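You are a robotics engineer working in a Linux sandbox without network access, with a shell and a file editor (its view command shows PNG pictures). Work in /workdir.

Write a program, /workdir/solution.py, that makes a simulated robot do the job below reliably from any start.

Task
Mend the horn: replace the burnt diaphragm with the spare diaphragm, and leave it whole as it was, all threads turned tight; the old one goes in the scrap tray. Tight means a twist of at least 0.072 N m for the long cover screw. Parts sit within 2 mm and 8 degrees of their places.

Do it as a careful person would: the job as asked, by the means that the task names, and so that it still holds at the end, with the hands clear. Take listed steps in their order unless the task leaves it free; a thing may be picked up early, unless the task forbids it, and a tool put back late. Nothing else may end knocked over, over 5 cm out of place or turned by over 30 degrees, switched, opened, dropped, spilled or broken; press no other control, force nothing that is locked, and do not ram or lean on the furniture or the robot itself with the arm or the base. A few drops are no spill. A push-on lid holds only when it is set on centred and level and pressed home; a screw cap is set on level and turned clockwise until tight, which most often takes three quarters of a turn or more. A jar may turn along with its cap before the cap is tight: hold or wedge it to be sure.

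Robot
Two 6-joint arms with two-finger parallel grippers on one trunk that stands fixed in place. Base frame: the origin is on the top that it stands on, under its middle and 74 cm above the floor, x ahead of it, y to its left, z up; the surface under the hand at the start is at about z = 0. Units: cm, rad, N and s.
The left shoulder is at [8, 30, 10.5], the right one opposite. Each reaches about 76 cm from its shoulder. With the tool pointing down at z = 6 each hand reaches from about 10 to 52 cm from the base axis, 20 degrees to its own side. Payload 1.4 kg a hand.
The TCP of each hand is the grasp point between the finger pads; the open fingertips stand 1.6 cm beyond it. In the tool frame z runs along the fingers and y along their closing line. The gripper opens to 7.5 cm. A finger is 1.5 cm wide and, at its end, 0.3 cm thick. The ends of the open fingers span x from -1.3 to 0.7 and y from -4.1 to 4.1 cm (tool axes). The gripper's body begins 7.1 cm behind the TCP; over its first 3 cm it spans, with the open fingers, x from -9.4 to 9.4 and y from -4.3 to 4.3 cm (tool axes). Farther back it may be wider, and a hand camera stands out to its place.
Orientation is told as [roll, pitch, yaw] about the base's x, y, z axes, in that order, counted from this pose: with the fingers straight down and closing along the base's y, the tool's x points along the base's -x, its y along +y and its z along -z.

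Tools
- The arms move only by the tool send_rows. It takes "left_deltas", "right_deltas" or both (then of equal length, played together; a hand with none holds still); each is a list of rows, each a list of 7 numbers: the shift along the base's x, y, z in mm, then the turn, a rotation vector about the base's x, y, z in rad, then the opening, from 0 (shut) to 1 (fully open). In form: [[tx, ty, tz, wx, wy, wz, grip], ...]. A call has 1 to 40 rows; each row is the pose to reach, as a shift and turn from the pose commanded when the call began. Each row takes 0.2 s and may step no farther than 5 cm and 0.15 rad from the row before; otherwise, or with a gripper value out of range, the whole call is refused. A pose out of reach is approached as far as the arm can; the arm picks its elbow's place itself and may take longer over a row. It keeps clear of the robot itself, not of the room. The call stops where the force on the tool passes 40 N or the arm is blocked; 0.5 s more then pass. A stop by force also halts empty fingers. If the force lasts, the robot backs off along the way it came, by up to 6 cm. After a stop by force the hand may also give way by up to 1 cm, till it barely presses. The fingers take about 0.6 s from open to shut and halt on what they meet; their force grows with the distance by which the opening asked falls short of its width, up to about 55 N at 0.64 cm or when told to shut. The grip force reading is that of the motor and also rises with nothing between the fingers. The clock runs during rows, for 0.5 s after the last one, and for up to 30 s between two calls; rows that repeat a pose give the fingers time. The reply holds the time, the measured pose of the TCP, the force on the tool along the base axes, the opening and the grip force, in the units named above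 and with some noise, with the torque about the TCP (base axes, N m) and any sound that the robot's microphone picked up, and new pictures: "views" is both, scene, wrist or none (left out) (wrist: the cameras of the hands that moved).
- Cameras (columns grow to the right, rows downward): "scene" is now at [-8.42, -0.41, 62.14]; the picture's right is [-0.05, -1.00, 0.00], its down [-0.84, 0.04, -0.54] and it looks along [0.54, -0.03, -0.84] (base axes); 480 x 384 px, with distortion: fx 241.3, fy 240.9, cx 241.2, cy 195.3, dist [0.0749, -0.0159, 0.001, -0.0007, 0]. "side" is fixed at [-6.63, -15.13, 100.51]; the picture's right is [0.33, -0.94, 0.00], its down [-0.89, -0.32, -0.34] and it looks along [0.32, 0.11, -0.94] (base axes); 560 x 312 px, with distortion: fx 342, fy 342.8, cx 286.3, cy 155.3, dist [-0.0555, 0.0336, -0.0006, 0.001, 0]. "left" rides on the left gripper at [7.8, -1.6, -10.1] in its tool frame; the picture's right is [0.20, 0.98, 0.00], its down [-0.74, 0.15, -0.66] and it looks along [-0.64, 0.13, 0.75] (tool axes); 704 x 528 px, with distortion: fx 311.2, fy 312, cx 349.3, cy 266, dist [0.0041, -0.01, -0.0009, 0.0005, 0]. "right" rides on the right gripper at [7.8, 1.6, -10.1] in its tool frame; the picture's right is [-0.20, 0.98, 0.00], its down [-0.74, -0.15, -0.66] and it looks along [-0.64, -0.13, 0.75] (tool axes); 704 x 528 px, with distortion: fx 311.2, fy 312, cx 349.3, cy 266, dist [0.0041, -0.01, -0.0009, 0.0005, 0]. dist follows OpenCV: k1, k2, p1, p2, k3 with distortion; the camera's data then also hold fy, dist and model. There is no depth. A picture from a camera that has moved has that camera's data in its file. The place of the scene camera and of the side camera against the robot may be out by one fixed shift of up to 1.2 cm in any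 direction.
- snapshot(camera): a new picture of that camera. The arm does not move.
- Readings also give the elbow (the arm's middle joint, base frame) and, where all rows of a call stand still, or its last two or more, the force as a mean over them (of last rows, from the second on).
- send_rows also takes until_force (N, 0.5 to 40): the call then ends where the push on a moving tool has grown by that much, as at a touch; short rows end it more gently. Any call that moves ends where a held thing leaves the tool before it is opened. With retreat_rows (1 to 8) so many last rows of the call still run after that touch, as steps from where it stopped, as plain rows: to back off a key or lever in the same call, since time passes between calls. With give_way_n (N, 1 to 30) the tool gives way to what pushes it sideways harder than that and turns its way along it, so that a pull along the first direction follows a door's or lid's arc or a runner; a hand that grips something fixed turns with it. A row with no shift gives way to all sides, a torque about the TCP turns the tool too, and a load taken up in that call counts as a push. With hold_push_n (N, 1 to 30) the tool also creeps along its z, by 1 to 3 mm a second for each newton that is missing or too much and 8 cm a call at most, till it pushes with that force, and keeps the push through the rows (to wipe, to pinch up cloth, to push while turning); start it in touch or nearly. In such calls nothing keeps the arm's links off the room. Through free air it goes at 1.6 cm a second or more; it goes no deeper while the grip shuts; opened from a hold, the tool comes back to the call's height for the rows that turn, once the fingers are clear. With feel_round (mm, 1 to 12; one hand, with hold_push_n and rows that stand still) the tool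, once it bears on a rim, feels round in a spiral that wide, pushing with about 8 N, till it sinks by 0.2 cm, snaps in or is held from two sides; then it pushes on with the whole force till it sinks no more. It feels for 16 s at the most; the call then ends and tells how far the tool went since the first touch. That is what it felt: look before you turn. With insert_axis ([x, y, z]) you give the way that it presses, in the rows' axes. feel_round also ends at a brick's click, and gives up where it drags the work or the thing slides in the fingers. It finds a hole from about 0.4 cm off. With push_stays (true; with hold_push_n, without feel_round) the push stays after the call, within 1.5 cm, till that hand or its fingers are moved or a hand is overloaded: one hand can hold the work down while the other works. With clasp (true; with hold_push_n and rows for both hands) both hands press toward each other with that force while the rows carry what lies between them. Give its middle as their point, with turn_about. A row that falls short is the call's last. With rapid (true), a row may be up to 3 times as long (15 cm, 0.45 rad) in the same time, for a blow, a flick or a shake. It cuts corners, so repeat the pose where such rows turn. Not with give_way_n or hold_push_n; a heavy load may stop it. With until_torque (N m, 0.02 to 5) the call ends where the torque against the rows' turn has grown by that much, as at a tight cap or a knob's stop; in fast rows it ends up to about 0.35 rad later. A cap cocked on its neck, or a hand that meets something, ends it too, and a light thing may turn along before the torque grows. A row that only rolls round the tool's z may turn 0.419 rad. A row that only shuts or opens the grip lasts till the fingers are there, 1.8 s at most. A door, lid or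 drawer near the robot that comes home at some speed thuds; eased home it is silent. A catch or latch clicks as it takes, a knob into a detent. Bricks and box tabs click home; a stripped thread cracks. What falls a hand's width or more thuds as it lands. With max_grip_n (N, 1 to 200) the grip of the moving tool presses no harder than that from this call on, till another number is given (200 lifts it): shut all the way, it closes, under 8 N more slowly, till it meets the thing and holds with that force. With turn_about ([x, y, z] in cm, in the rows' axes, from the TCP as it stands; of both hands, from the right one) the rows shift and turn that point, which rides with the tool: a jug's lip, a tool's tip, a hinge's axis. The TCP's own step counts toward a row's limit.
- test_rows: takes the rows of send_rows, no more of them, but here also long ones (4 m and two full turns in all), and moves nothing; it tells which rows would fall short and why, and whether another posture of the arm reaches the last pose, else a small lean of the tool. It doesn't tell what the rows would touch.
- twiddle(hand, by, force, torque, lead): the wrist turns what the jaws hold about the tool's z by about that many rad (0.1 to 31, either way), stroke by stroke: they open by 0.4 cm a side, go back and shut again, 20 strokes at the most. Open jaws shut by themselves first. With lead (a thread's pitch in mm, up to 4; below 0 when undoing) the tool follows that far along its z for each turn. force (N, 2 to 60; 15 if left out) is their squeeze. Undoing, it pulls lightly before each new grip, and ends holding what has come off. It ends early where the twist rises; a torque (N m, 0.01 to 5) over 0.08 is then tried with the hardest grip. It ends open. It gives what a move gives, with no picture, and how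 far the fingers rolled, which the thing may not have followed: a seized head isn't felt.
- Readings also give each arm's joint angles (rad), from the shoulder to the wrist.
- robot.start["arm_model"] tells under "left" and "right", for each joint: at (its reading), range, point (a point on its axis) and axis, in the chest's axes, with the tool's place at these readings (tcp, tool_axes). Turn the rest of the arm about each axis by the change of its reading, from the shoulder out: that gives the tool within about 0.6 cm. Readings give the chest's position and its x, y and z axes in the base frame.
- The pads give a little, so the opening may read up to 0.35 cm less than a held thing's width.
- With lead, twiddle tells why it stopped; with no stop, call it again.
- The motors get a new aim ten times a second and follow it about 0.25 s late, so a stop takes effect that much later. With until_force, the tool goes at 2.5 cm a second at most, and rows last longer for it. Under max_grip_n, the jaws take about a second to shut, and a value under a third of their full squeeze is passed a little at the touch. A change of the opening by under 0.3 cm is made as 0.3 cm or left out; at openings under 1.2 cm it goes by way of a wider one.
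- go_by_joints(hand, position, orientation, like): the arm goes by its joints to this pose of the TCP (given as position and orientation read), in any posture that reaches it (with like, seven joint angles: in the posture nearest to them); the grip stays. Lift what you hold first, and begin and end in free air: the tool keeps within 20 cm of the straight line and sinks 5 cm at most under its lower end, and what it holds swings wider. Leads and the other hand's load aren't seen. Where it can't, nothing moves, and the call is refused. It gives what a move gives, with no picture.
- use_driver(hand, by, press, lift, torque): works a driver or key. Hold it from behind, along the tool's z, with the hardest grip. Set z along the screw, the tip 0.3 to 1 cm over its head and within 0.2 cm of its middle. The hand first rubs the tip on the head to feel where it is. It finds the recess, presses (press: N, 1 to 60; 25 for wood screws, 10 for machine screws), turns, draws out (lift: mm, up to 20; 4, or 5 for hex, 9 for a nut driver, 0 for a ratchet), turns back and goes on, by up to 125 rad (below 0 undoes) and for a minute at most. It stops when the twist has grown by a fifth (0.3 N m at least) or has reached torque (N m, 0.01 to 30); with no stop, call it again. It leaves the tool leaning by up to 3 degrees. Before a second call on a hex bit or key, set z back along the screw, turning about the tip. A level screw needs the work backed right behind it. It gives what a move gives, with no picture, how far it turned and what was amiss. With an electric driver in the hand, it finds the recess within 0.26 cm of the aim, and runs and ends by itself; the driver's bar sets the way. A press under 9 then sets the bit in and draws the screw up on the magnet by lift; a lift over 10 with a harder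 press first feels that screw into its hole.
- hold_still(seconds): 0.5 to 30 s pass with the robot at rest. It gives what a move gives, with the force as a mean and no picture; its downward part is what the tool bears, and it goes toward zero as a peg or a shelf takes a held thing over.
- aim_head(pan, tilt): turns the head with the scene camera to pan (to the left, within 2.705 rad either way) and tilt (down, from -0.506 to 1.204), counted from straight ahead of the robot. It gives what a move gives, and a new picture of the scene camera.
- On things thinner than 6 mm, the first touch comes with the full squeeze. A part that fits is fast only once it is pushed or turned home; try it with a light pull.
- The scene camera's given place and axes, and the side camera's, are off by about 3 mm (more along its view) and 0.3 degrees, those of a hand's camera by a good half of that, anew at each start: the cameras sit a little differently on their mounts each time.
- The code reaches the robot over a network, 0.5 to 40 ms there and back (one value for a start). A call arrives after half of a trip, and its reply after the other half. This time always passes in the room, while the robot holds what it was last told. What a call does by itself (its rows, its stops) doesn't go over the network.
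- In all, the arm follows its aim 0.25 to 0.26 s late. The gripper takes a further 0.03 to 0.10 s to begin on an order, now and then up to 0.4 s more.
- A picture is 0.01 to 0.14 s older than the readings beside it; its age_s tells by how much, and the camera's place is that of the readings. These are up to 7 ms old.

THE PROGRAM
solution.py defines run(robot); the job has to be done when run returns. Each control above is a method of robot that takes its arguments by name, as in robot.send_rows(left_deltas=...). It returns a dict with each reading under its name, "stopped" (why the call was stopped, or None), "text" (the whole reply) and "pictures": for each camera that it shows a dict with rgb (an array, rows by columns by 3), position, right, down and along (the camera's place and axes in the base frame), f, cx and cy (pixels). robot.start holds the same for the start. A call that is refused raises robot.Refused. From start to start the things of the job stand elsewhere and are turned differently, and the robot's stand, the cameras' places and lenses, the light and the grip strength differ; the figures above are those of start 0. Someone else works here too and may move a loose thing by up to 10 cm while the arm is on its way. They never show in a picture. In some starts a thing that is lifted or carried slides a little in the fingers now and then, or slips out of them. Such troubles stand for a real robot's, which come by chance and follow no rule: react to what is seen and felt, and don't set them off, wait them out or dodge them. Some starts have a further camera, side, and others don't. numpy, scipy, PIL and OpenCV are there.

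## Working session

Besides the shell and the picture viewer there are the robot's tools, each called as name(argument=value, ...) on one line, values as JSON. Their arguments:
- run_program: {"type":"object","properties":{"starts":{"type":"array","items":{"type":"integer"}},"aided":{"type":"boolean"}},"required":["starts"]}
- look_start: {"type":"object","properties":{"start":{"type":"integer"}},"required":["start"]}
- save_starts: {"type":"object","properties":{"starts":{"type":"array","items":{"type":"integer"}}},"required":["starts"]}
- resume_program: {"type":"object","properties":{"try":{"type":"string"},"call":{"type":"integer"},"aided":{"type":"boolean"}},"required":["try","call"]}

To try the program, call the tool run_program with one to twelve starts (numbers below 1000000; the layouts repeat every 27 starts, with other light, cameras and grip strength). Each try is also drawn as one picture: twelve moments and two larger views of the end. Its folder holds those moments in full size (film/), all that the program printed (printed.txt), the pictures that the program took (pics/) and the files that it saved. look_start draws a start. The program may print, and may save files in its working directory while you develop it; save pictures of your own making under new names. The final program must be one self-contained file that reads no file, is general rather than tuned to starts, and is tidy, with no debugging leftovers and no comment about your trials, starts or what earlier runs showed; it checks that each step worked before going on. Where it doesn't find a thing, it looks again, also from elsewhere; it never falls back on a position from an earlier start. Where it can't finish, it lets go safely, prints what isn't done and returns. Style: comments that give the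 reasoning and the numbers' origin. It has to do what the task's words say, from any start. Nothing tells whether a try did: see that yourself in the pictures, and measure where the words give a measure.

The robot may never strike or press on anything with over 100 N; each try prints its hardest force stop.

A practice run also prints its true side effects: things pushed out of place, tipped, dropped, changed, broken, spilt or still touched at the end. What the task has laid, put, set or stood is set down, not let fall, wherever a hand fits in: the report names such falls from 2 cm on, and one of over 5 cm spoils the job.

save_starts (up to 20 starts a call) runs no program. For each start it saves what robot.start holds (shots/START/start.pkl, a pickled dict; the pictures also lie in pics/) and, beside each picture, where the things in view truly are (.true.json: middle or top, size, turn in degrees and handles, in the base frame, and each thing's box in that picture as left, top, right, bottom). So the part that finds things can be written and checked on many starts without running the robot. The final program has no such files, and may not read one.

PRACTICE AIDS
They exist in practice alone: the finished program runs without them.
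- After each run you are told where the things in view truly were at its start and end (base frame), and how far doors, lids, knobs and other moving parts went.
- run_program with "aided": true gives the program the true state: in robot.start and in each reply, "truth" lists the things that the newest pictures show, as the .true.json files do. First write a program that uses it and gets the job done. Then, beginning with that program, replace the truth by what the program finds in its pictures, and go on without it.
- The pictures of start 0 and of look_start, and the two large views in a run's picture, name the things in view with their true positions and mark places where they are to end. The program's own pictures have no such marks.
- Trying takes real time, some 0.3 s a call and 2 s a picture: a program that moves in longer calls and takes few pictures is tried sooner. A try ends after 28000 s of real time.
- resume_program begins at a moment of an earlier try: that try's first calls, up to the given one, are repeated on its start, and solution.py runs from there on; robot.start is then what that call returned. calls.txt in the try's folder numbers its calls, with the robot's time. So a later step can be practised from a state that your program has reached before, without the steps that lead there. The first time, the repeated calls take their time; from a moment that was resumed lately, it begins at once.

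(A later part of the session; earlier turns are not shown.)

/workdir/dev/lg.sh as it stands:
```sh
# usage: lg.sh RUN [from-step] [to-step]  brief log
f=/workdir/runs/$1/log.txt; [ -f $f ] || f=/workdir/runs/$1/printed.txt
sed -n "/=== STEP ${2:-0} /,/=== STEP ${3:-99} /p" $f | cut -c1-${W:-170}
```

```bash
cd /workdir; W=175 bash dev/lg.sh 038_start5 11 12 | head -150
```

```text
=== STEP 11 tighten the cover screws call 489 t 732.9 real 1108
> inspect(horn, left) #489 t733
 .  491 l horn 0.97/190 step [-2.8 -1.9 -0.9  0.1  0.1 -0.2] sd [2.4 2.4 3.3 0.4 0.3 0.3] ERR [ 6.   1.9 -0.5] mm yaw -0 tilt 0
> drive(2, True) #492 t739
 > aim_driver(2, 11.45, (0,0)) #492 t739
  .  494 r driver 0.95/113 step [ 1.2  0.  -0.1  0.  -0.5 -0. ] sd [2.6 0.6 1.1 0.2 0.9 0.3] ERR [6.8 0.1 0.2] mm tilt [-0.1 -0.1]
  .  496 l horn 0.98/216 step [-0.1 -1.1  1.5 -0.1 -0.2 -0. ] sd [1.4 1.4 1.4 0.2 0.2 0.3] ERR [ 5.9  1.9 -0.5] mm yaw -0 tilt 0
  .  496 l driver 1.00/80 step [ 1.1 -0.8  1.   0.  -0.3 -0.1] sd [1.8 2.7 1.8 0.4 0.6 0.5] ERR [8.2 0.1 1.1] mm tilt [-0.4 -0.2]
  .  499 l horn 0.99/209 step [ 0.1  0.8 -1.3  0.1  0.1  0.2] sd [2.3 1.9 1.8 0.3 0.4 0.4] ERR [ 5.9  1.9 -0.5] mm yaw -0 tilt 0
  .  499 l driver 0.95/95 step [-1.4  2.1 -0.3  0.2  0.  -0.1] sd [1.  1.5 0.7 0.4 0.3 0.4] ERR [6.1 0.2 0.3] mm tilt [ 0.1 -0.3]
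  = right.settle([ 36.96 -12.99  27.82], (0.05,0.05,0.25), 0.03, [11.95 -0.02 11.21]) False at [ 36.88 -13.07  27.61] w 4.17 F [-1.3, -0.8, -4.0] calls 10
  .  510 l horn 0.99/207 step [ 0.1  0.  -0.2 -0.  -0.   0.1] sd [0.3 0.5 0.3 0.2 0.2 0.2] ERR [ 5.9  1.8 -0.5] mm yaw 0 tilt 0
  .  510 l driver 0.96/92 step [-0.3  0.3  0.1  0.1  0.  -0.1] sd [0.5 0.8 0.6 0.2 0.2 0.4] ERR [6.7 0.3 0.5] mm tilt [0.2 0.1]
  = right.settle([ 36.97 -12.99  27.82], (0.05,0.05,0.25), 0.03, [11.95 -0.02 11.21]) True at [ 36.7  -13.12  27.95] w 4.17 F [-0.3, 1.3, -4.7] calls 2
  .  513 l horn 0.99/208 step [-0.  -0.1 -0.  -0.  -0.   0.1] sd [0.3 0.4 0.3 0.2 0.1 0.2] ERR [ 5.9  1.8 -0.5] mm yaw 0 tilt 0
  .  513 l driver 0.98/90 step [ 0.1 -0.3 -0.1  0.  -0.  -0.1] sd [0.4 0.7 0.4 0.2 0.2 0.3] ERR [5.5 0.8 0.7] mm tilt [ 0.3 -0.4]
 < aim_driver True
 > run_driver(2, 11.10, True) #513 t766
  = right.dip(-1.22, [11.94 -0.02 11.21]) 0.13 at [ 37.26 -12.82  27.32] w 4.17 F [-3.0, -1.1, -1.0] calls 3
  p (2, 4, 4) tip [ 36.44 -13.23  11.07] F [-0.3, 0.4, 0.9] [0.04, 0.02, 0.0]
  .  518 l horn 0.99/207 step [-0.  -0.  -0.  -0.  -0.   0.1] sd [0.2 0.3 0.3 0.2 0.1 0.1] ERR [ 5.9  1.8 -0.5] mm yaw 0 tilt 0
  .  518 l driver 0.98/96 step [-2.3  1.  -1.   0.1  0.3  0. ] sd [0.9 0.9 0.9 0.2 0.2 0.3] ERR [ 6.9 -0.5  0.7] mm tilt [0.1 0.2]
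  p (3, 0, 0) tip [ 36.   -13.22  10.89] F [-1.9, -3.1, -3.3] [-0.14, 0.21, 0.04]
  = right.dip(1.42, [11.94 -0.02 11.21]) -0.10 at [ 36.17 -13.19  29.  ] w 4.17 F [2.4, 1.3, -0.6] calls 3
 < run_driver False
 > aim_driver(2, 11.45, (0,0)) #522 t776
  .  524 r driver 0.96/114 step [ 0.9  0.1 -0.   0.1 -0.4  0. ] sd [2.6 0.6 1.1 0.2 0.9 0.3] ERR [ 4.7  0.3 -0.2] mm tilt [0.1 0.2]
  .  525 l horn 0.99/207 step [ 0.  -0.  -0.  -0.  -0.   0.1] sd [0.2 0.3 0.2 0.1 0.1 0.1] ERR [ 5.8  1.7 -0.5] mm yaw 0 tilt 0
  .  525 l driver 0.98/88 step [ 1.3 -0.6  1.3  0.  -0.2 -0.1] sd [1.4 1.1 1.1 0.3 0.5 0.4] ERR [6.1 0.4 1. ] mm tilt [-0.1  0. ]
  .  528 l horn 0.98/215 step [-1.4 -1.6  1.1 -0.  -0.1 -0.2] sd [2.1 2.  1.9 0.3 0.3 0.4] ERR [ 5.8  1.8 -0.5] mm yaw 0 tilt 0
  .  528 l driver 1.00/69 step [ 0.9  0.6 -1.   0.2  0.   0.1] sd [0.8 1.1 0.7 0.3 0.3 0.4] ERR [5.5 1.  0.8] mm tilt [ 0.2 -0.6]
  = right.settle([ 36.94 -13.    27.81], (0.05,0.05,0.25), 0.03, [11.86 -0.   11.28]) True at [ 36.91 -12.89  27.75] w 4.17 F [0.1, 0.7, -3.6] calls 2
  .  531 l horn 0.99/218 step [-0.2  0.   0.2  0.1 -0.   0. ] sd [0.4 0.3 0.3 0.1 0.1 0.2] ERR [ 5.6  1.8 -0.5] mm yaw 0 tilt 0
  .  531 l driver 0.98/73 step [-0.  -0.3 -0.2  0.   0.1 -0. ] sd [0.4 0.7 0.4 0.2 0.2 0.3] ERR [5.3 2.1 0.8] mm tilt [ 0.1 -0.2]
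 < aim_driver True
 > run_driver(2, 11.10, True) #531 t789
  = right.dip(-1.02, [11.87 -0.   11.28]) -0.43 at [ 37.79 -12.49  26.69] w 4.17 F [-1.7, -0.5, -4.2] calls 3
  p (2, 4, 4) tip [ 36.52 -13.32  10.34] F [2.2, 0.9, 2.7] [-0.01, 0.02, 0.01]
  .  536 l horn 0.98/215 step [-0.1  0.   0.1  0.  -0.   0. ] sd [0.3 0.3 0.3 0.1 0.1 0.2] ERR [ 5.6  1.8 -0.5] mm yaw 0 tilt 0
  .  536 l driver 0.93/68 step [ 0.1 -0.3 -0.1 -0.   0.1  0. ] sd [0.8 1.  0.9 0.2 0.2 0.3] ERR [5.3 1.6 0.1] mm tilt [ 0.1 -0.2]
  p (3, 0, 0) tip [ 36.57 -13.29  10.28] F [-1.5, 0.9, -3.4] [-0.02, 0.08, 0.01]
  = right.dip(2.03, [11.87 -0.   11.28]) 0.07 at [ 36.78 -13.04  28.72] w 4.17 F [0.5, 0.7, -4.2] calls 3
 < run_driver False
 > aim_driver(2, 11.45, (0.12,0)) #540 t799
  .  542 r driver 0.96/116 step [-0.2 -0.   0.   0.  -0.   0. ] sd [2.6 0.6 1.1 0.2 0.9 0.3] ERR [ 5.2  1.2 -0.7] mm tilt [-0.1 -0.2]
  .  543 l horn 0.98/215 step [-0.1  0.   0.1  0.  -0.   0. ] sd [0.3 0.2 0.3 0.1 0.1 0.1] ERR [ 5.6  1.8 -0.5] mm yaw 0 tilt 0
  .  543 l driver 1.00/79 step [ 0.3 -0.3  0.6 -0.  -0.   0. ] sd [1.4 1.1 1.1 0.2 0.5 0.4] ERR [ 5.6  1.2 -0.2] mm tilt [-0.1 -0.1]
  .  546 l horn 0.99/205 step [ 1.   1.2 -0.8  0.1  0.   0.2] sd [2.2 1.8 1.7 0.3 0.3 0.3] ERR [ 5.6  1.8 -0.5] mm yaw 0 tilt 0
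  .  546 l driver 0.94/89 step [-0.2  0.1  0.1 -0.  -0.1 -0.1] sd [0.8 1.  0.7 0.3 0.3 0.4] ERR [6.4 1.8 0.2] mm tilt [ 0.  -0.5]
  = right.settle([ 37.06 -12.99  27.81], (0.05,0.05,0.25), 0.03, [11.89 -0.01 11.26]) True at [ 37.21 -12.97  27.76] w 4.17 F [0.3, -0.8, -2.1] calls 1
  .  548 l horn 0.99/205 step [ 0.  -0.  -0.  -0.1  0.   0. ] sd [0.3 0.5 0.3 0.2 0.1 0.2] ERR [ 5.6  1.8 -0.5] mm yaw 0 tilt 0
  .  548 l driver 0.95/93 step [-0.1  0.1  0.3 -0.  -0.1 -0.1] sd [0.4 0.6 0.4 0.2 0.2 0.3] ERR [6.  1.9 0.2] mm tilt [ 0.4 -0.4]
 < aim_driver True
 > run_driver(2, 11.10, True) #548 t811
  = right.dip(-1.07, [11.89 -0.01 11.26]) -0.05 at [ 37.7  -12.7   26.64] w 4.17 F [-2.2, -1.1, -3.2] calls 2
  p (2, 4, 4) tip [ 36.37 -13.5   10.37] F [-0.8, -0.5, -0.6] [0.05, -0.18, -0.01]
  .  552 l horn 0.99/205 step [ 0.  -0.  -0.  -0.1  0.   0. ] sd [0.3 0.4 0.3 0.2 0.1 0.2] ERR [ 5.5  1.8 -0.5] mm yaw 0 tilt 0
  .  552 l driver 0.98/95 step [ 0.4 -0.5  0.1 -0.  -0.  -0.1] sd [0.8 0.9 0.9 0.2 0.2 0.3] ERR [5.3 0.8 0.7] mm tilt [ 0.3 -0.4]
  p (7, 7) tip [ 36.42 -13.57  10.39] F [0.2, 1.5, 2.2] [0.02, 0.01, 0.02]
  p (10, 10) tip [ 36.37 -13.51  10.43] F [0.5, 0.3, 6.8] [0.01, 0.11, 0.0]
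  p (13, 13) tip [ 36.34 -13.45  10.43] F [0.7, 0.2, 8.9] [0.02, 0.06, 0.01]
  p (17, 17) tip [ 36.18 -13.48  10.38] F [-0.7, -0.8, 9.1] [-0.04, 0.21, 0.05]
  p (17, 17) tip [ 36.22 -13.37  10.35] F [-1.0, -0.1, 14.3] [-0.09, 0.28, -0.07]
  p (17, 17) tip [ 36.08 -12.85  10.38] F [1.2, 0.2, 11.3] [0.12, 0.06, 0.02]
  p (17, 17) tip [ 36.09 -12.46  10.35] F [-0.6, 1.2, 11.0] [0.22, 0.02, -0.03]
  p (13, 10, 7, 5, 5) tip [ 36.47 -12.39  10.39] F [1.0, 1.3, 0.7] [0.12, -0.04, 0.04]
  p (3, 0, 0) tip [ 36.73 -12.66  10.38] F [-0.2, -0.3, -3.8] [0.08, 0.0, -0.01]
  = right.dip(1.93, [11.89 -0.01 11.26]) 0.04 at [ 37.08 -12.67  28.8 ] w 4.17 F [-0.8, 0.0, -5.3] calls 3
 < run_driver False
 > aim_driver(2, 11.45, (-0.06,0.10)) #564 t828
  .  566 r driver 0.97/116 step [ 0.6 -0.5  0.2 -0.2 -0.3  0.1] sd [2.6 0.6 1.1 0.2 0.9 0.3] ERR [6.4 1.2 1.2] mm tilt [-0.2 -0.3]
  .  567 l horn 0.99/205 step [-0. -0. -0. -0. -0.  0.] sd [0.2 0.3 0.3 0.1 0.1 0.1] ERR [ 5.6  1.8 -0.5] mm yaw 0 tilt 0
  .  567 l driver 0.98/94 step [-0.9  0.1  0.2  0.1  0.1 -0.1] sd [2.3 2.3 2.3 0.3 0.6 0.5] ERR [5.5 0.8 1.4] mm tilt [-0.1 -0.3]
  .  570 l horn 0.99/218 step [-0.9 -1.   0.7 -0.  -0.  -0.1] sd [2.  2.  1.8 0.3 0.3 0.4] ERR [ 5.5  1.8 -0.5] mm yaw 0 tilt 0
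  .  570 l driver 1.00/75 step [ 0.1  0.  -1.1 -0.   0.3  0.1] sd [1.  1.4 0.8 0.3 0.3 0.4] ERR [5.8 1.2 0.1] mm tilt [ 0.3 -0.6]
  = right.settle([ 36.89 -12.88  27.8 ], (0.05,0.05,0.25), 0.03, [11.86 -0.05 11.27]) True at [ 36.92 -12.73  27.65] w 4.17 F [-1.8, -0.9, -5.8] calls 3
  .  574 l horn 0.98/217 step [-0.1  0.   0.2  0.  -0.   0. ] sd [0.4 0.3 0.3 0.1 0.1 0.2] ERR [ 5.5  1.8 -0.5] mm yaw 0 tilt 0
  .  574 l driver 0.90/76 step [-0.1 -0.3  0.3 -0.   0.  -0. ] sd [0.4 0.7 0.5 0.2 0.2 0.4] ERR [4.9 1.3 0.3] mm tilt [ 0.1 -0.1]
 < aim_driver True
 > run_driver(2, 11.10, True) #574 t841
  = right.dip(-0.97, [11.86 -0.05 11.27]) -0.50 at [ 38.   -12.2   26.59] w 4.17 F [-2.9, -1.4, -5.3] calls 3
  p (2, 4, 4) tip [ 36.95 -12.97  10.32] F [-0.6, -0.4, -0.8] [0.01, -0.02, -0.02]
  .  579 l horn 0.98/216 step [-0.1  0.   0.1  0.  -0.   0. ] sd [0.3 0.3 0.3 0.1 0.1 0.2] ERR [ 5.5  1.8 -0.5] mm yaw 0 tilt 0
  .  579 l driver 0.81/62 step [ 0.1 -0.2  0.1 -0.1  0.1  0. ] sd [0.8 0.9 0.9 0.2 0.2 0.4] ERR [5.6 1.2 0.2] mm tilt [ 0.  -0.5]
  p (3, 0, 0) tip [ 37.  -12.9  10.3] F [-1.5, -2.1, -5.7] [0.03, -0.08, 0.03]
  = right.dip(2.00, [11.86 -0.05 11.27]) -0.20 at [ 36.99 -12.77  29.32] w 4.17 F [-0.8, -0.5, -5.9] calls 3
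 < run_driver False
 > aim_driver(2, 11.45, (-0.06,-0.10)) #583 t852
  .  585 r driver 0.96/116 step [-0.1 -0.2  0.2 -0.  -0.   0.1] sd [2.6 0.6 1.1 0.2 0.9 0.3] ERR [5.8 1.7 0.3] mm tilt [ 0.2 -0.1]
  .  586 l horn 0.99/218 step [-0.   0.   0.1  0.  -0.   0. ] sd [0.3 0.2 0.3 0.1 0.1 0.1] ERR [ 5.5  1.8 -0.5] mm yaw 0 tilt 0
  .  586 l driver 1.00/85 step [ 0.3 -0.3  0.1 -0.   0.1  0.1] sd [1.4 1.2 1.1 0.3 0.5 0.4] ERR [6.2 1.6 0.4] mm tilt [ 0.2 -0.1]
  .  589 l horn 0.99/206 step [ 1.1  1.  -0.5  0.  -0.   0.2] sd [2.1 1.7 1.7 0.3 0.3 0.3] ERR [ 5.4  1.8 -0.5] mm yaw 0 tilt 0
  .  589 l driver 0.95/91 step [ 0.  -0.2 -0.  -0.  -0.1 -0.1] sd [0.9 1.1 0.8 0.3 0.3 0.4] ERR [6.  2.4 0.7] mm tilt [ 0.1 -0.3]
  = right.settle([ 36.88 -13.08  27.79], (0.05,0.05,0.25), 0.03, [11.87 -0.07 11.24]) True at [ 36.87 -13.09  27.84] w 4.17 F [1.2, 1.8, -2.2] calls 4
  .  594 l horn 0.99/208 step [ 0.  -0.   0.1 -0.1 -0.   0. ] sd [0.3 0.4 0.3 0.2 0.1 0.2] ERR [ 5.4  1.8 -0.5] mm yaw 0 tilt 0
  .  594 l driver 0.96/94 step [-0.2  0.2  0.2  0.  -0.1 -0.1] sd [0.4 0.6 0.4 0.2 0.2 0.3] ERR [6.4 1.3 1.1] mm tilt [ 0.  -0.1]
 < aim_driver True
 > run_driver(2, 11.10, True) #594 t866
  = right.dip(-1.15, [11.87 -0.07 11.24]) 0.20 at [ 37.33 -12.87  27.2 ] w 4.17 F [-2.3, -1.7, -2.9] calls 3
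  p (2, 4, 4) tip [ 36.23 -13.51  10.92] F [0.8, 0.7, 3.0] [-0.03, 0.03, 0.01]
  .  599 l horn 0.99/208 step [ 0.  -0.   0.  -0.1 -0.   0. ] sd [0.3 0.4 0.3 0.2 0.1 0.2] ERR [ 5.4  1.8 -0.5] mm yaw 0 tilt 0
  .  599 l driver 0.98/95 step [ 0.2 -0.1  0.5 -0.  -0.2 -0.1] sd [0.8 0.9 0.9 0.2 0.2 0.3] ERR [ 5.6 -0.1  0.6] mm tilt [ 0.1 -0.4]
  p (3, 0, 0) tip [ 36.31 -13.41  10.97] F [0.1, 0.3, 0.0] [-0.03, 0.13, -0.03]
  = right.dip(1.34, [11.87 -0.07 11.24]) -0.02 at [ 36.73 -13.21  28.63] w 4.17 F [0.5, 0.6, -3.0] calls 3
 < run_driver False
 > aim_driver(2, 11.45, (0,0)) #603 t876
  .  605 r driver 0.97/117 step [ 0.3  0.1  0.1  0.1 -0.1  0.1] sd [2.6 0.6 1.1 0.2 0.9 0.3] ERR [6.8 0.7 1.1] mm tilt [-0.  -0.2]
  .  606 l horn 0.99/208 step [-0.  -0.   0.  -0.1 -0.   0. ] sd [0.2 0.3 0.3 0.1 0.1 0.1] ERR [ 5.4  1.8 -0.5] mm yaw 0 tilt 0
  .  606 l driver 0.98/89 step [-1.   0.2 -0.   0.   0.2 -0.1] sd [1.4 1.1 1.  0.2 0.5 0.4] ERR [5.8 0.3 1.1] mm tilt [ 0.2 -0.1]
  .  609 l horn 0.98/215 step [-1.8 -1.5  0.4 -0.  -0.  -0.2] sd [2.  2.  1.9 0.3 0.3 0.4] ERR [ 5.4  1.8 -0.5] mm yaw 0 tilt 0
  .  609 l driver 1.00/77 step [ 0.5  0.5 -0.8  0.   0.1  0.1] sd [0.8 1.  0.7 0.2 0.3 0.4] ERR [5.8 0.7 0.4] mm tilt [ 0.3 -0.5]
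  = right.settle([ 36.93 -12.98  27.78], (0.05,0.05,0.25), 0.03, [11.86 -0.05 11.24]) True at [ 36.95 -12.87  27.74] w 4.17 F [1.2, -0.5, -3.2] calls 3
  .  613 l horn 0.98/215 step [-0.1 -0.   0.1  0.1 -0.   0. ] sd [0.4 0.3 0.3 0.1 0.1 0.2] ERR [ 5.4  1.8 -0.5] mm yaw 0 tilt 0
  .  613 l driver 1.00/74 step [ 0.1 -0.1  0.   0.1 -0.1  0. ] sd [0.4 0.6 0.4 0.2 0.2 0.3] ERR [5.1 1.8 0.2] mm tilt [ 0.2 -0.4]
 < aim_driver True
 > run_driver(2, 11.10, True) #613 t889
  = right.dip(-1.06, [11.86 -0.05 11.24]) 0.27 at [ 37.28 -12.72  27.15] w 4.17 F [-2.4, -2.3, -1.8] calls 3
  p (2, 4, 4) tip [ 36.2  -13.41  10.94] F [-0.5, -0.9, -1.7] [0.03, -0.08, 0.03]
  .  618 l horn 0.98/215 step [-0.1  0.   0.1  0.  -0.   0. ] sd [0.3 0.3 0.3 0.1 0.1 0.2] ERR [ 5.3  1.8 -0.5] mm yaw 0 tilt 0
  .  618 l driver 0.90/76 step [-0.1 -0.3 -0.3 -0.   0.1  0. ] sd [0.8 0.9 0.9 0.2 0.2 0.3] ERR [5.  0.7 0. ] mm tilt [ 0.2 -0.2]
  p (7, 7) tip [ 36.16 -13.47  10.89] F [-0.5, -0.8, -0.3] [0.02, -0.08, 0.0]
  p (10, 10) tip [ 36.12 -13.52  10.87] F [0.8, 0.6, 4.6] [0.08, -0.13, -0.02]
  p (13, 13) tip [ 36.09 -13.5   10.83] F [0.3, 0.3, 6.9] [-0.03, -0.07, 0.05]
  p (17, 17) tip [ 35.92 -13.65  10.71] F [-0.3, 0.9, 10.8] [0.06, -0.05, 0.0]
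  p (17, 17) tip [ 35.9  -13.65  10.61] F [1.2, 0.8, 10.4] [0.12, -0.09, 0.01]
  p (17, 17) tip [ 35.9  -13.66  10.52] F [1.6, 0.3, 9.1] [0.08, -0.16, 0.03]
  p (17, 17) tip [ 35.94 -13.68  10.42] F [1.6, -0.4, 9.8] [0.3, 0.14, 0.62]
   ## 626 heard: click
  p (17, 17) tip [ 35.91 -13.67  10.42] F [0.5, 1.1, 9.5] [0.07, -0.18, 0.11]
  p (13, 10, 7, 5, 5) tip [ 36.19 -13.42  10.4 ] F [-0.6, 0.9, -1.4] [0.05, -0.07, -0.02]
  .  628 l horn 0.98/215 step [-0.1 -0.   0.1  0.  -0.  -0. ] sd [0.3 0.2 0.3 0.1 0.1 0.1] ERR [ 5.3  1.8 -0.5] mm yaw 0 tilt 0
  .  628 l driver 0.90/68 step [ 0.3 -0.6  0.2 -0.1  0.   0.1] sd [2.1 2.3 2.3 0.3 0.5 0.5] ERR [5.4 0.6 0.2] mm tilt [0.4 0. ]
  p (3, 0, 0) tip [ 36.25 -13.42  10.39] F [0.8, 1.3, -3.7] [-0.02, 0.02, 0.02]
  = right.dip(1.92, [11.86 -0.05 11.24]) -0.04 at [ 36.35 -13.06  28.74] w 4.17 F [2.5, 1.0, -0.9] calls 3
 < run_driver True
> drive(0, True) #632 t909
 > aim_driver(0, 11.45, (0,0)) #632 t909
  .  634 r driver 0.99/111 step [ 0.1  0.   0.1 -0.  -0.1  0. ] sd [2.6 0.6 1.1 0.2 0.9 0.3] ERR [ 8.2  1.  -0.1] mm tilt [-0.3 -0.7]
  .  636 l horn 0.99/200 step [ 2.   2.4 -0.5  0.1  0.   0.3] sd [0.5 0.5 0.5 0.1 0.1 0.2] ERR [ 5.3  1.8 -0.5] mm yaw 0 tilt 0
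  .  636 l driver 0.98/84 step [ 0.7 -0.4  0.9 -0.1  0.1  0.1] sd [1.7 1.9 1.8 0.3 0.5 0.4] ERR [8.7 0.7 0.7] mm tilt [-0.3 -0.6]
  .  639 l horn 0.98/210 step [ 0.1 -0.4 -0.4 -0.  -0.  -0. ] sd [2.2 1.7 1.7 0.3 0.3 0.3] ERR [ 5.1  1.6 -0.5] mm yaw 0 tilt 0
  .  639 l driver 0.94/82 step [-1.8  1.8 -0.2  0.2  0.3 -0. ] sd [1.2 1.4 0.9 0.3 0.3 0.4] ERR [6.  1.8 0. ] mm tilt [ 0.1 -0.3]
  = right.settle([43.02 -9.45 27.74], (0.05,0.05,0.25), 0.03, [11.91 -0.05 11.19]) True at [43.09 -9.39 27.83] w 4.17 F [1.5, 0.8, -2.0] calls 2
  .  642 l horn 0.98/210 step [ 0.1 -0.1 -0.1 -0.  -0.   0. ] sd [0.3 0.4 0.3 0.2 0.1 0.2] ERR [ 5.1  1.6 -0.5] mm yaw 0 tilt 0
  .  642 l driver 0.92/88 step [-0.3  0.3  0.1  0.1  0.1 -0. ] sd [0.4 0.7 0.4 0.2 0.2 0.4] ERR [5.3 2.  0.2] mm tilt [ 0.2 -0.5]
 < aim_driver True
 > run_driver(0, 11.10, True) #642 t926
  = right.dip(-1.19, [11.92 -0.04 11.18]) 0.09 at [43.51 -9.16 26.7 ] w 4.17 F [0.0, 0.5, -1.6] calls 3
  p (2, 4, 4) tip [42.08 -9.98 10.19] F [1.7, 0.4, 0.1] [0.08, -0.1, 0.03]
  .  647 l horn 0.98/210 step [ 0.1 -0.1 -0.1 -0.  -0.   0. ] sd [0.3 0.3 0.3 0.2 0.1 0.1] ERR [ 5.   1.6 -0.5] mm yaw 0 tilt 0
```

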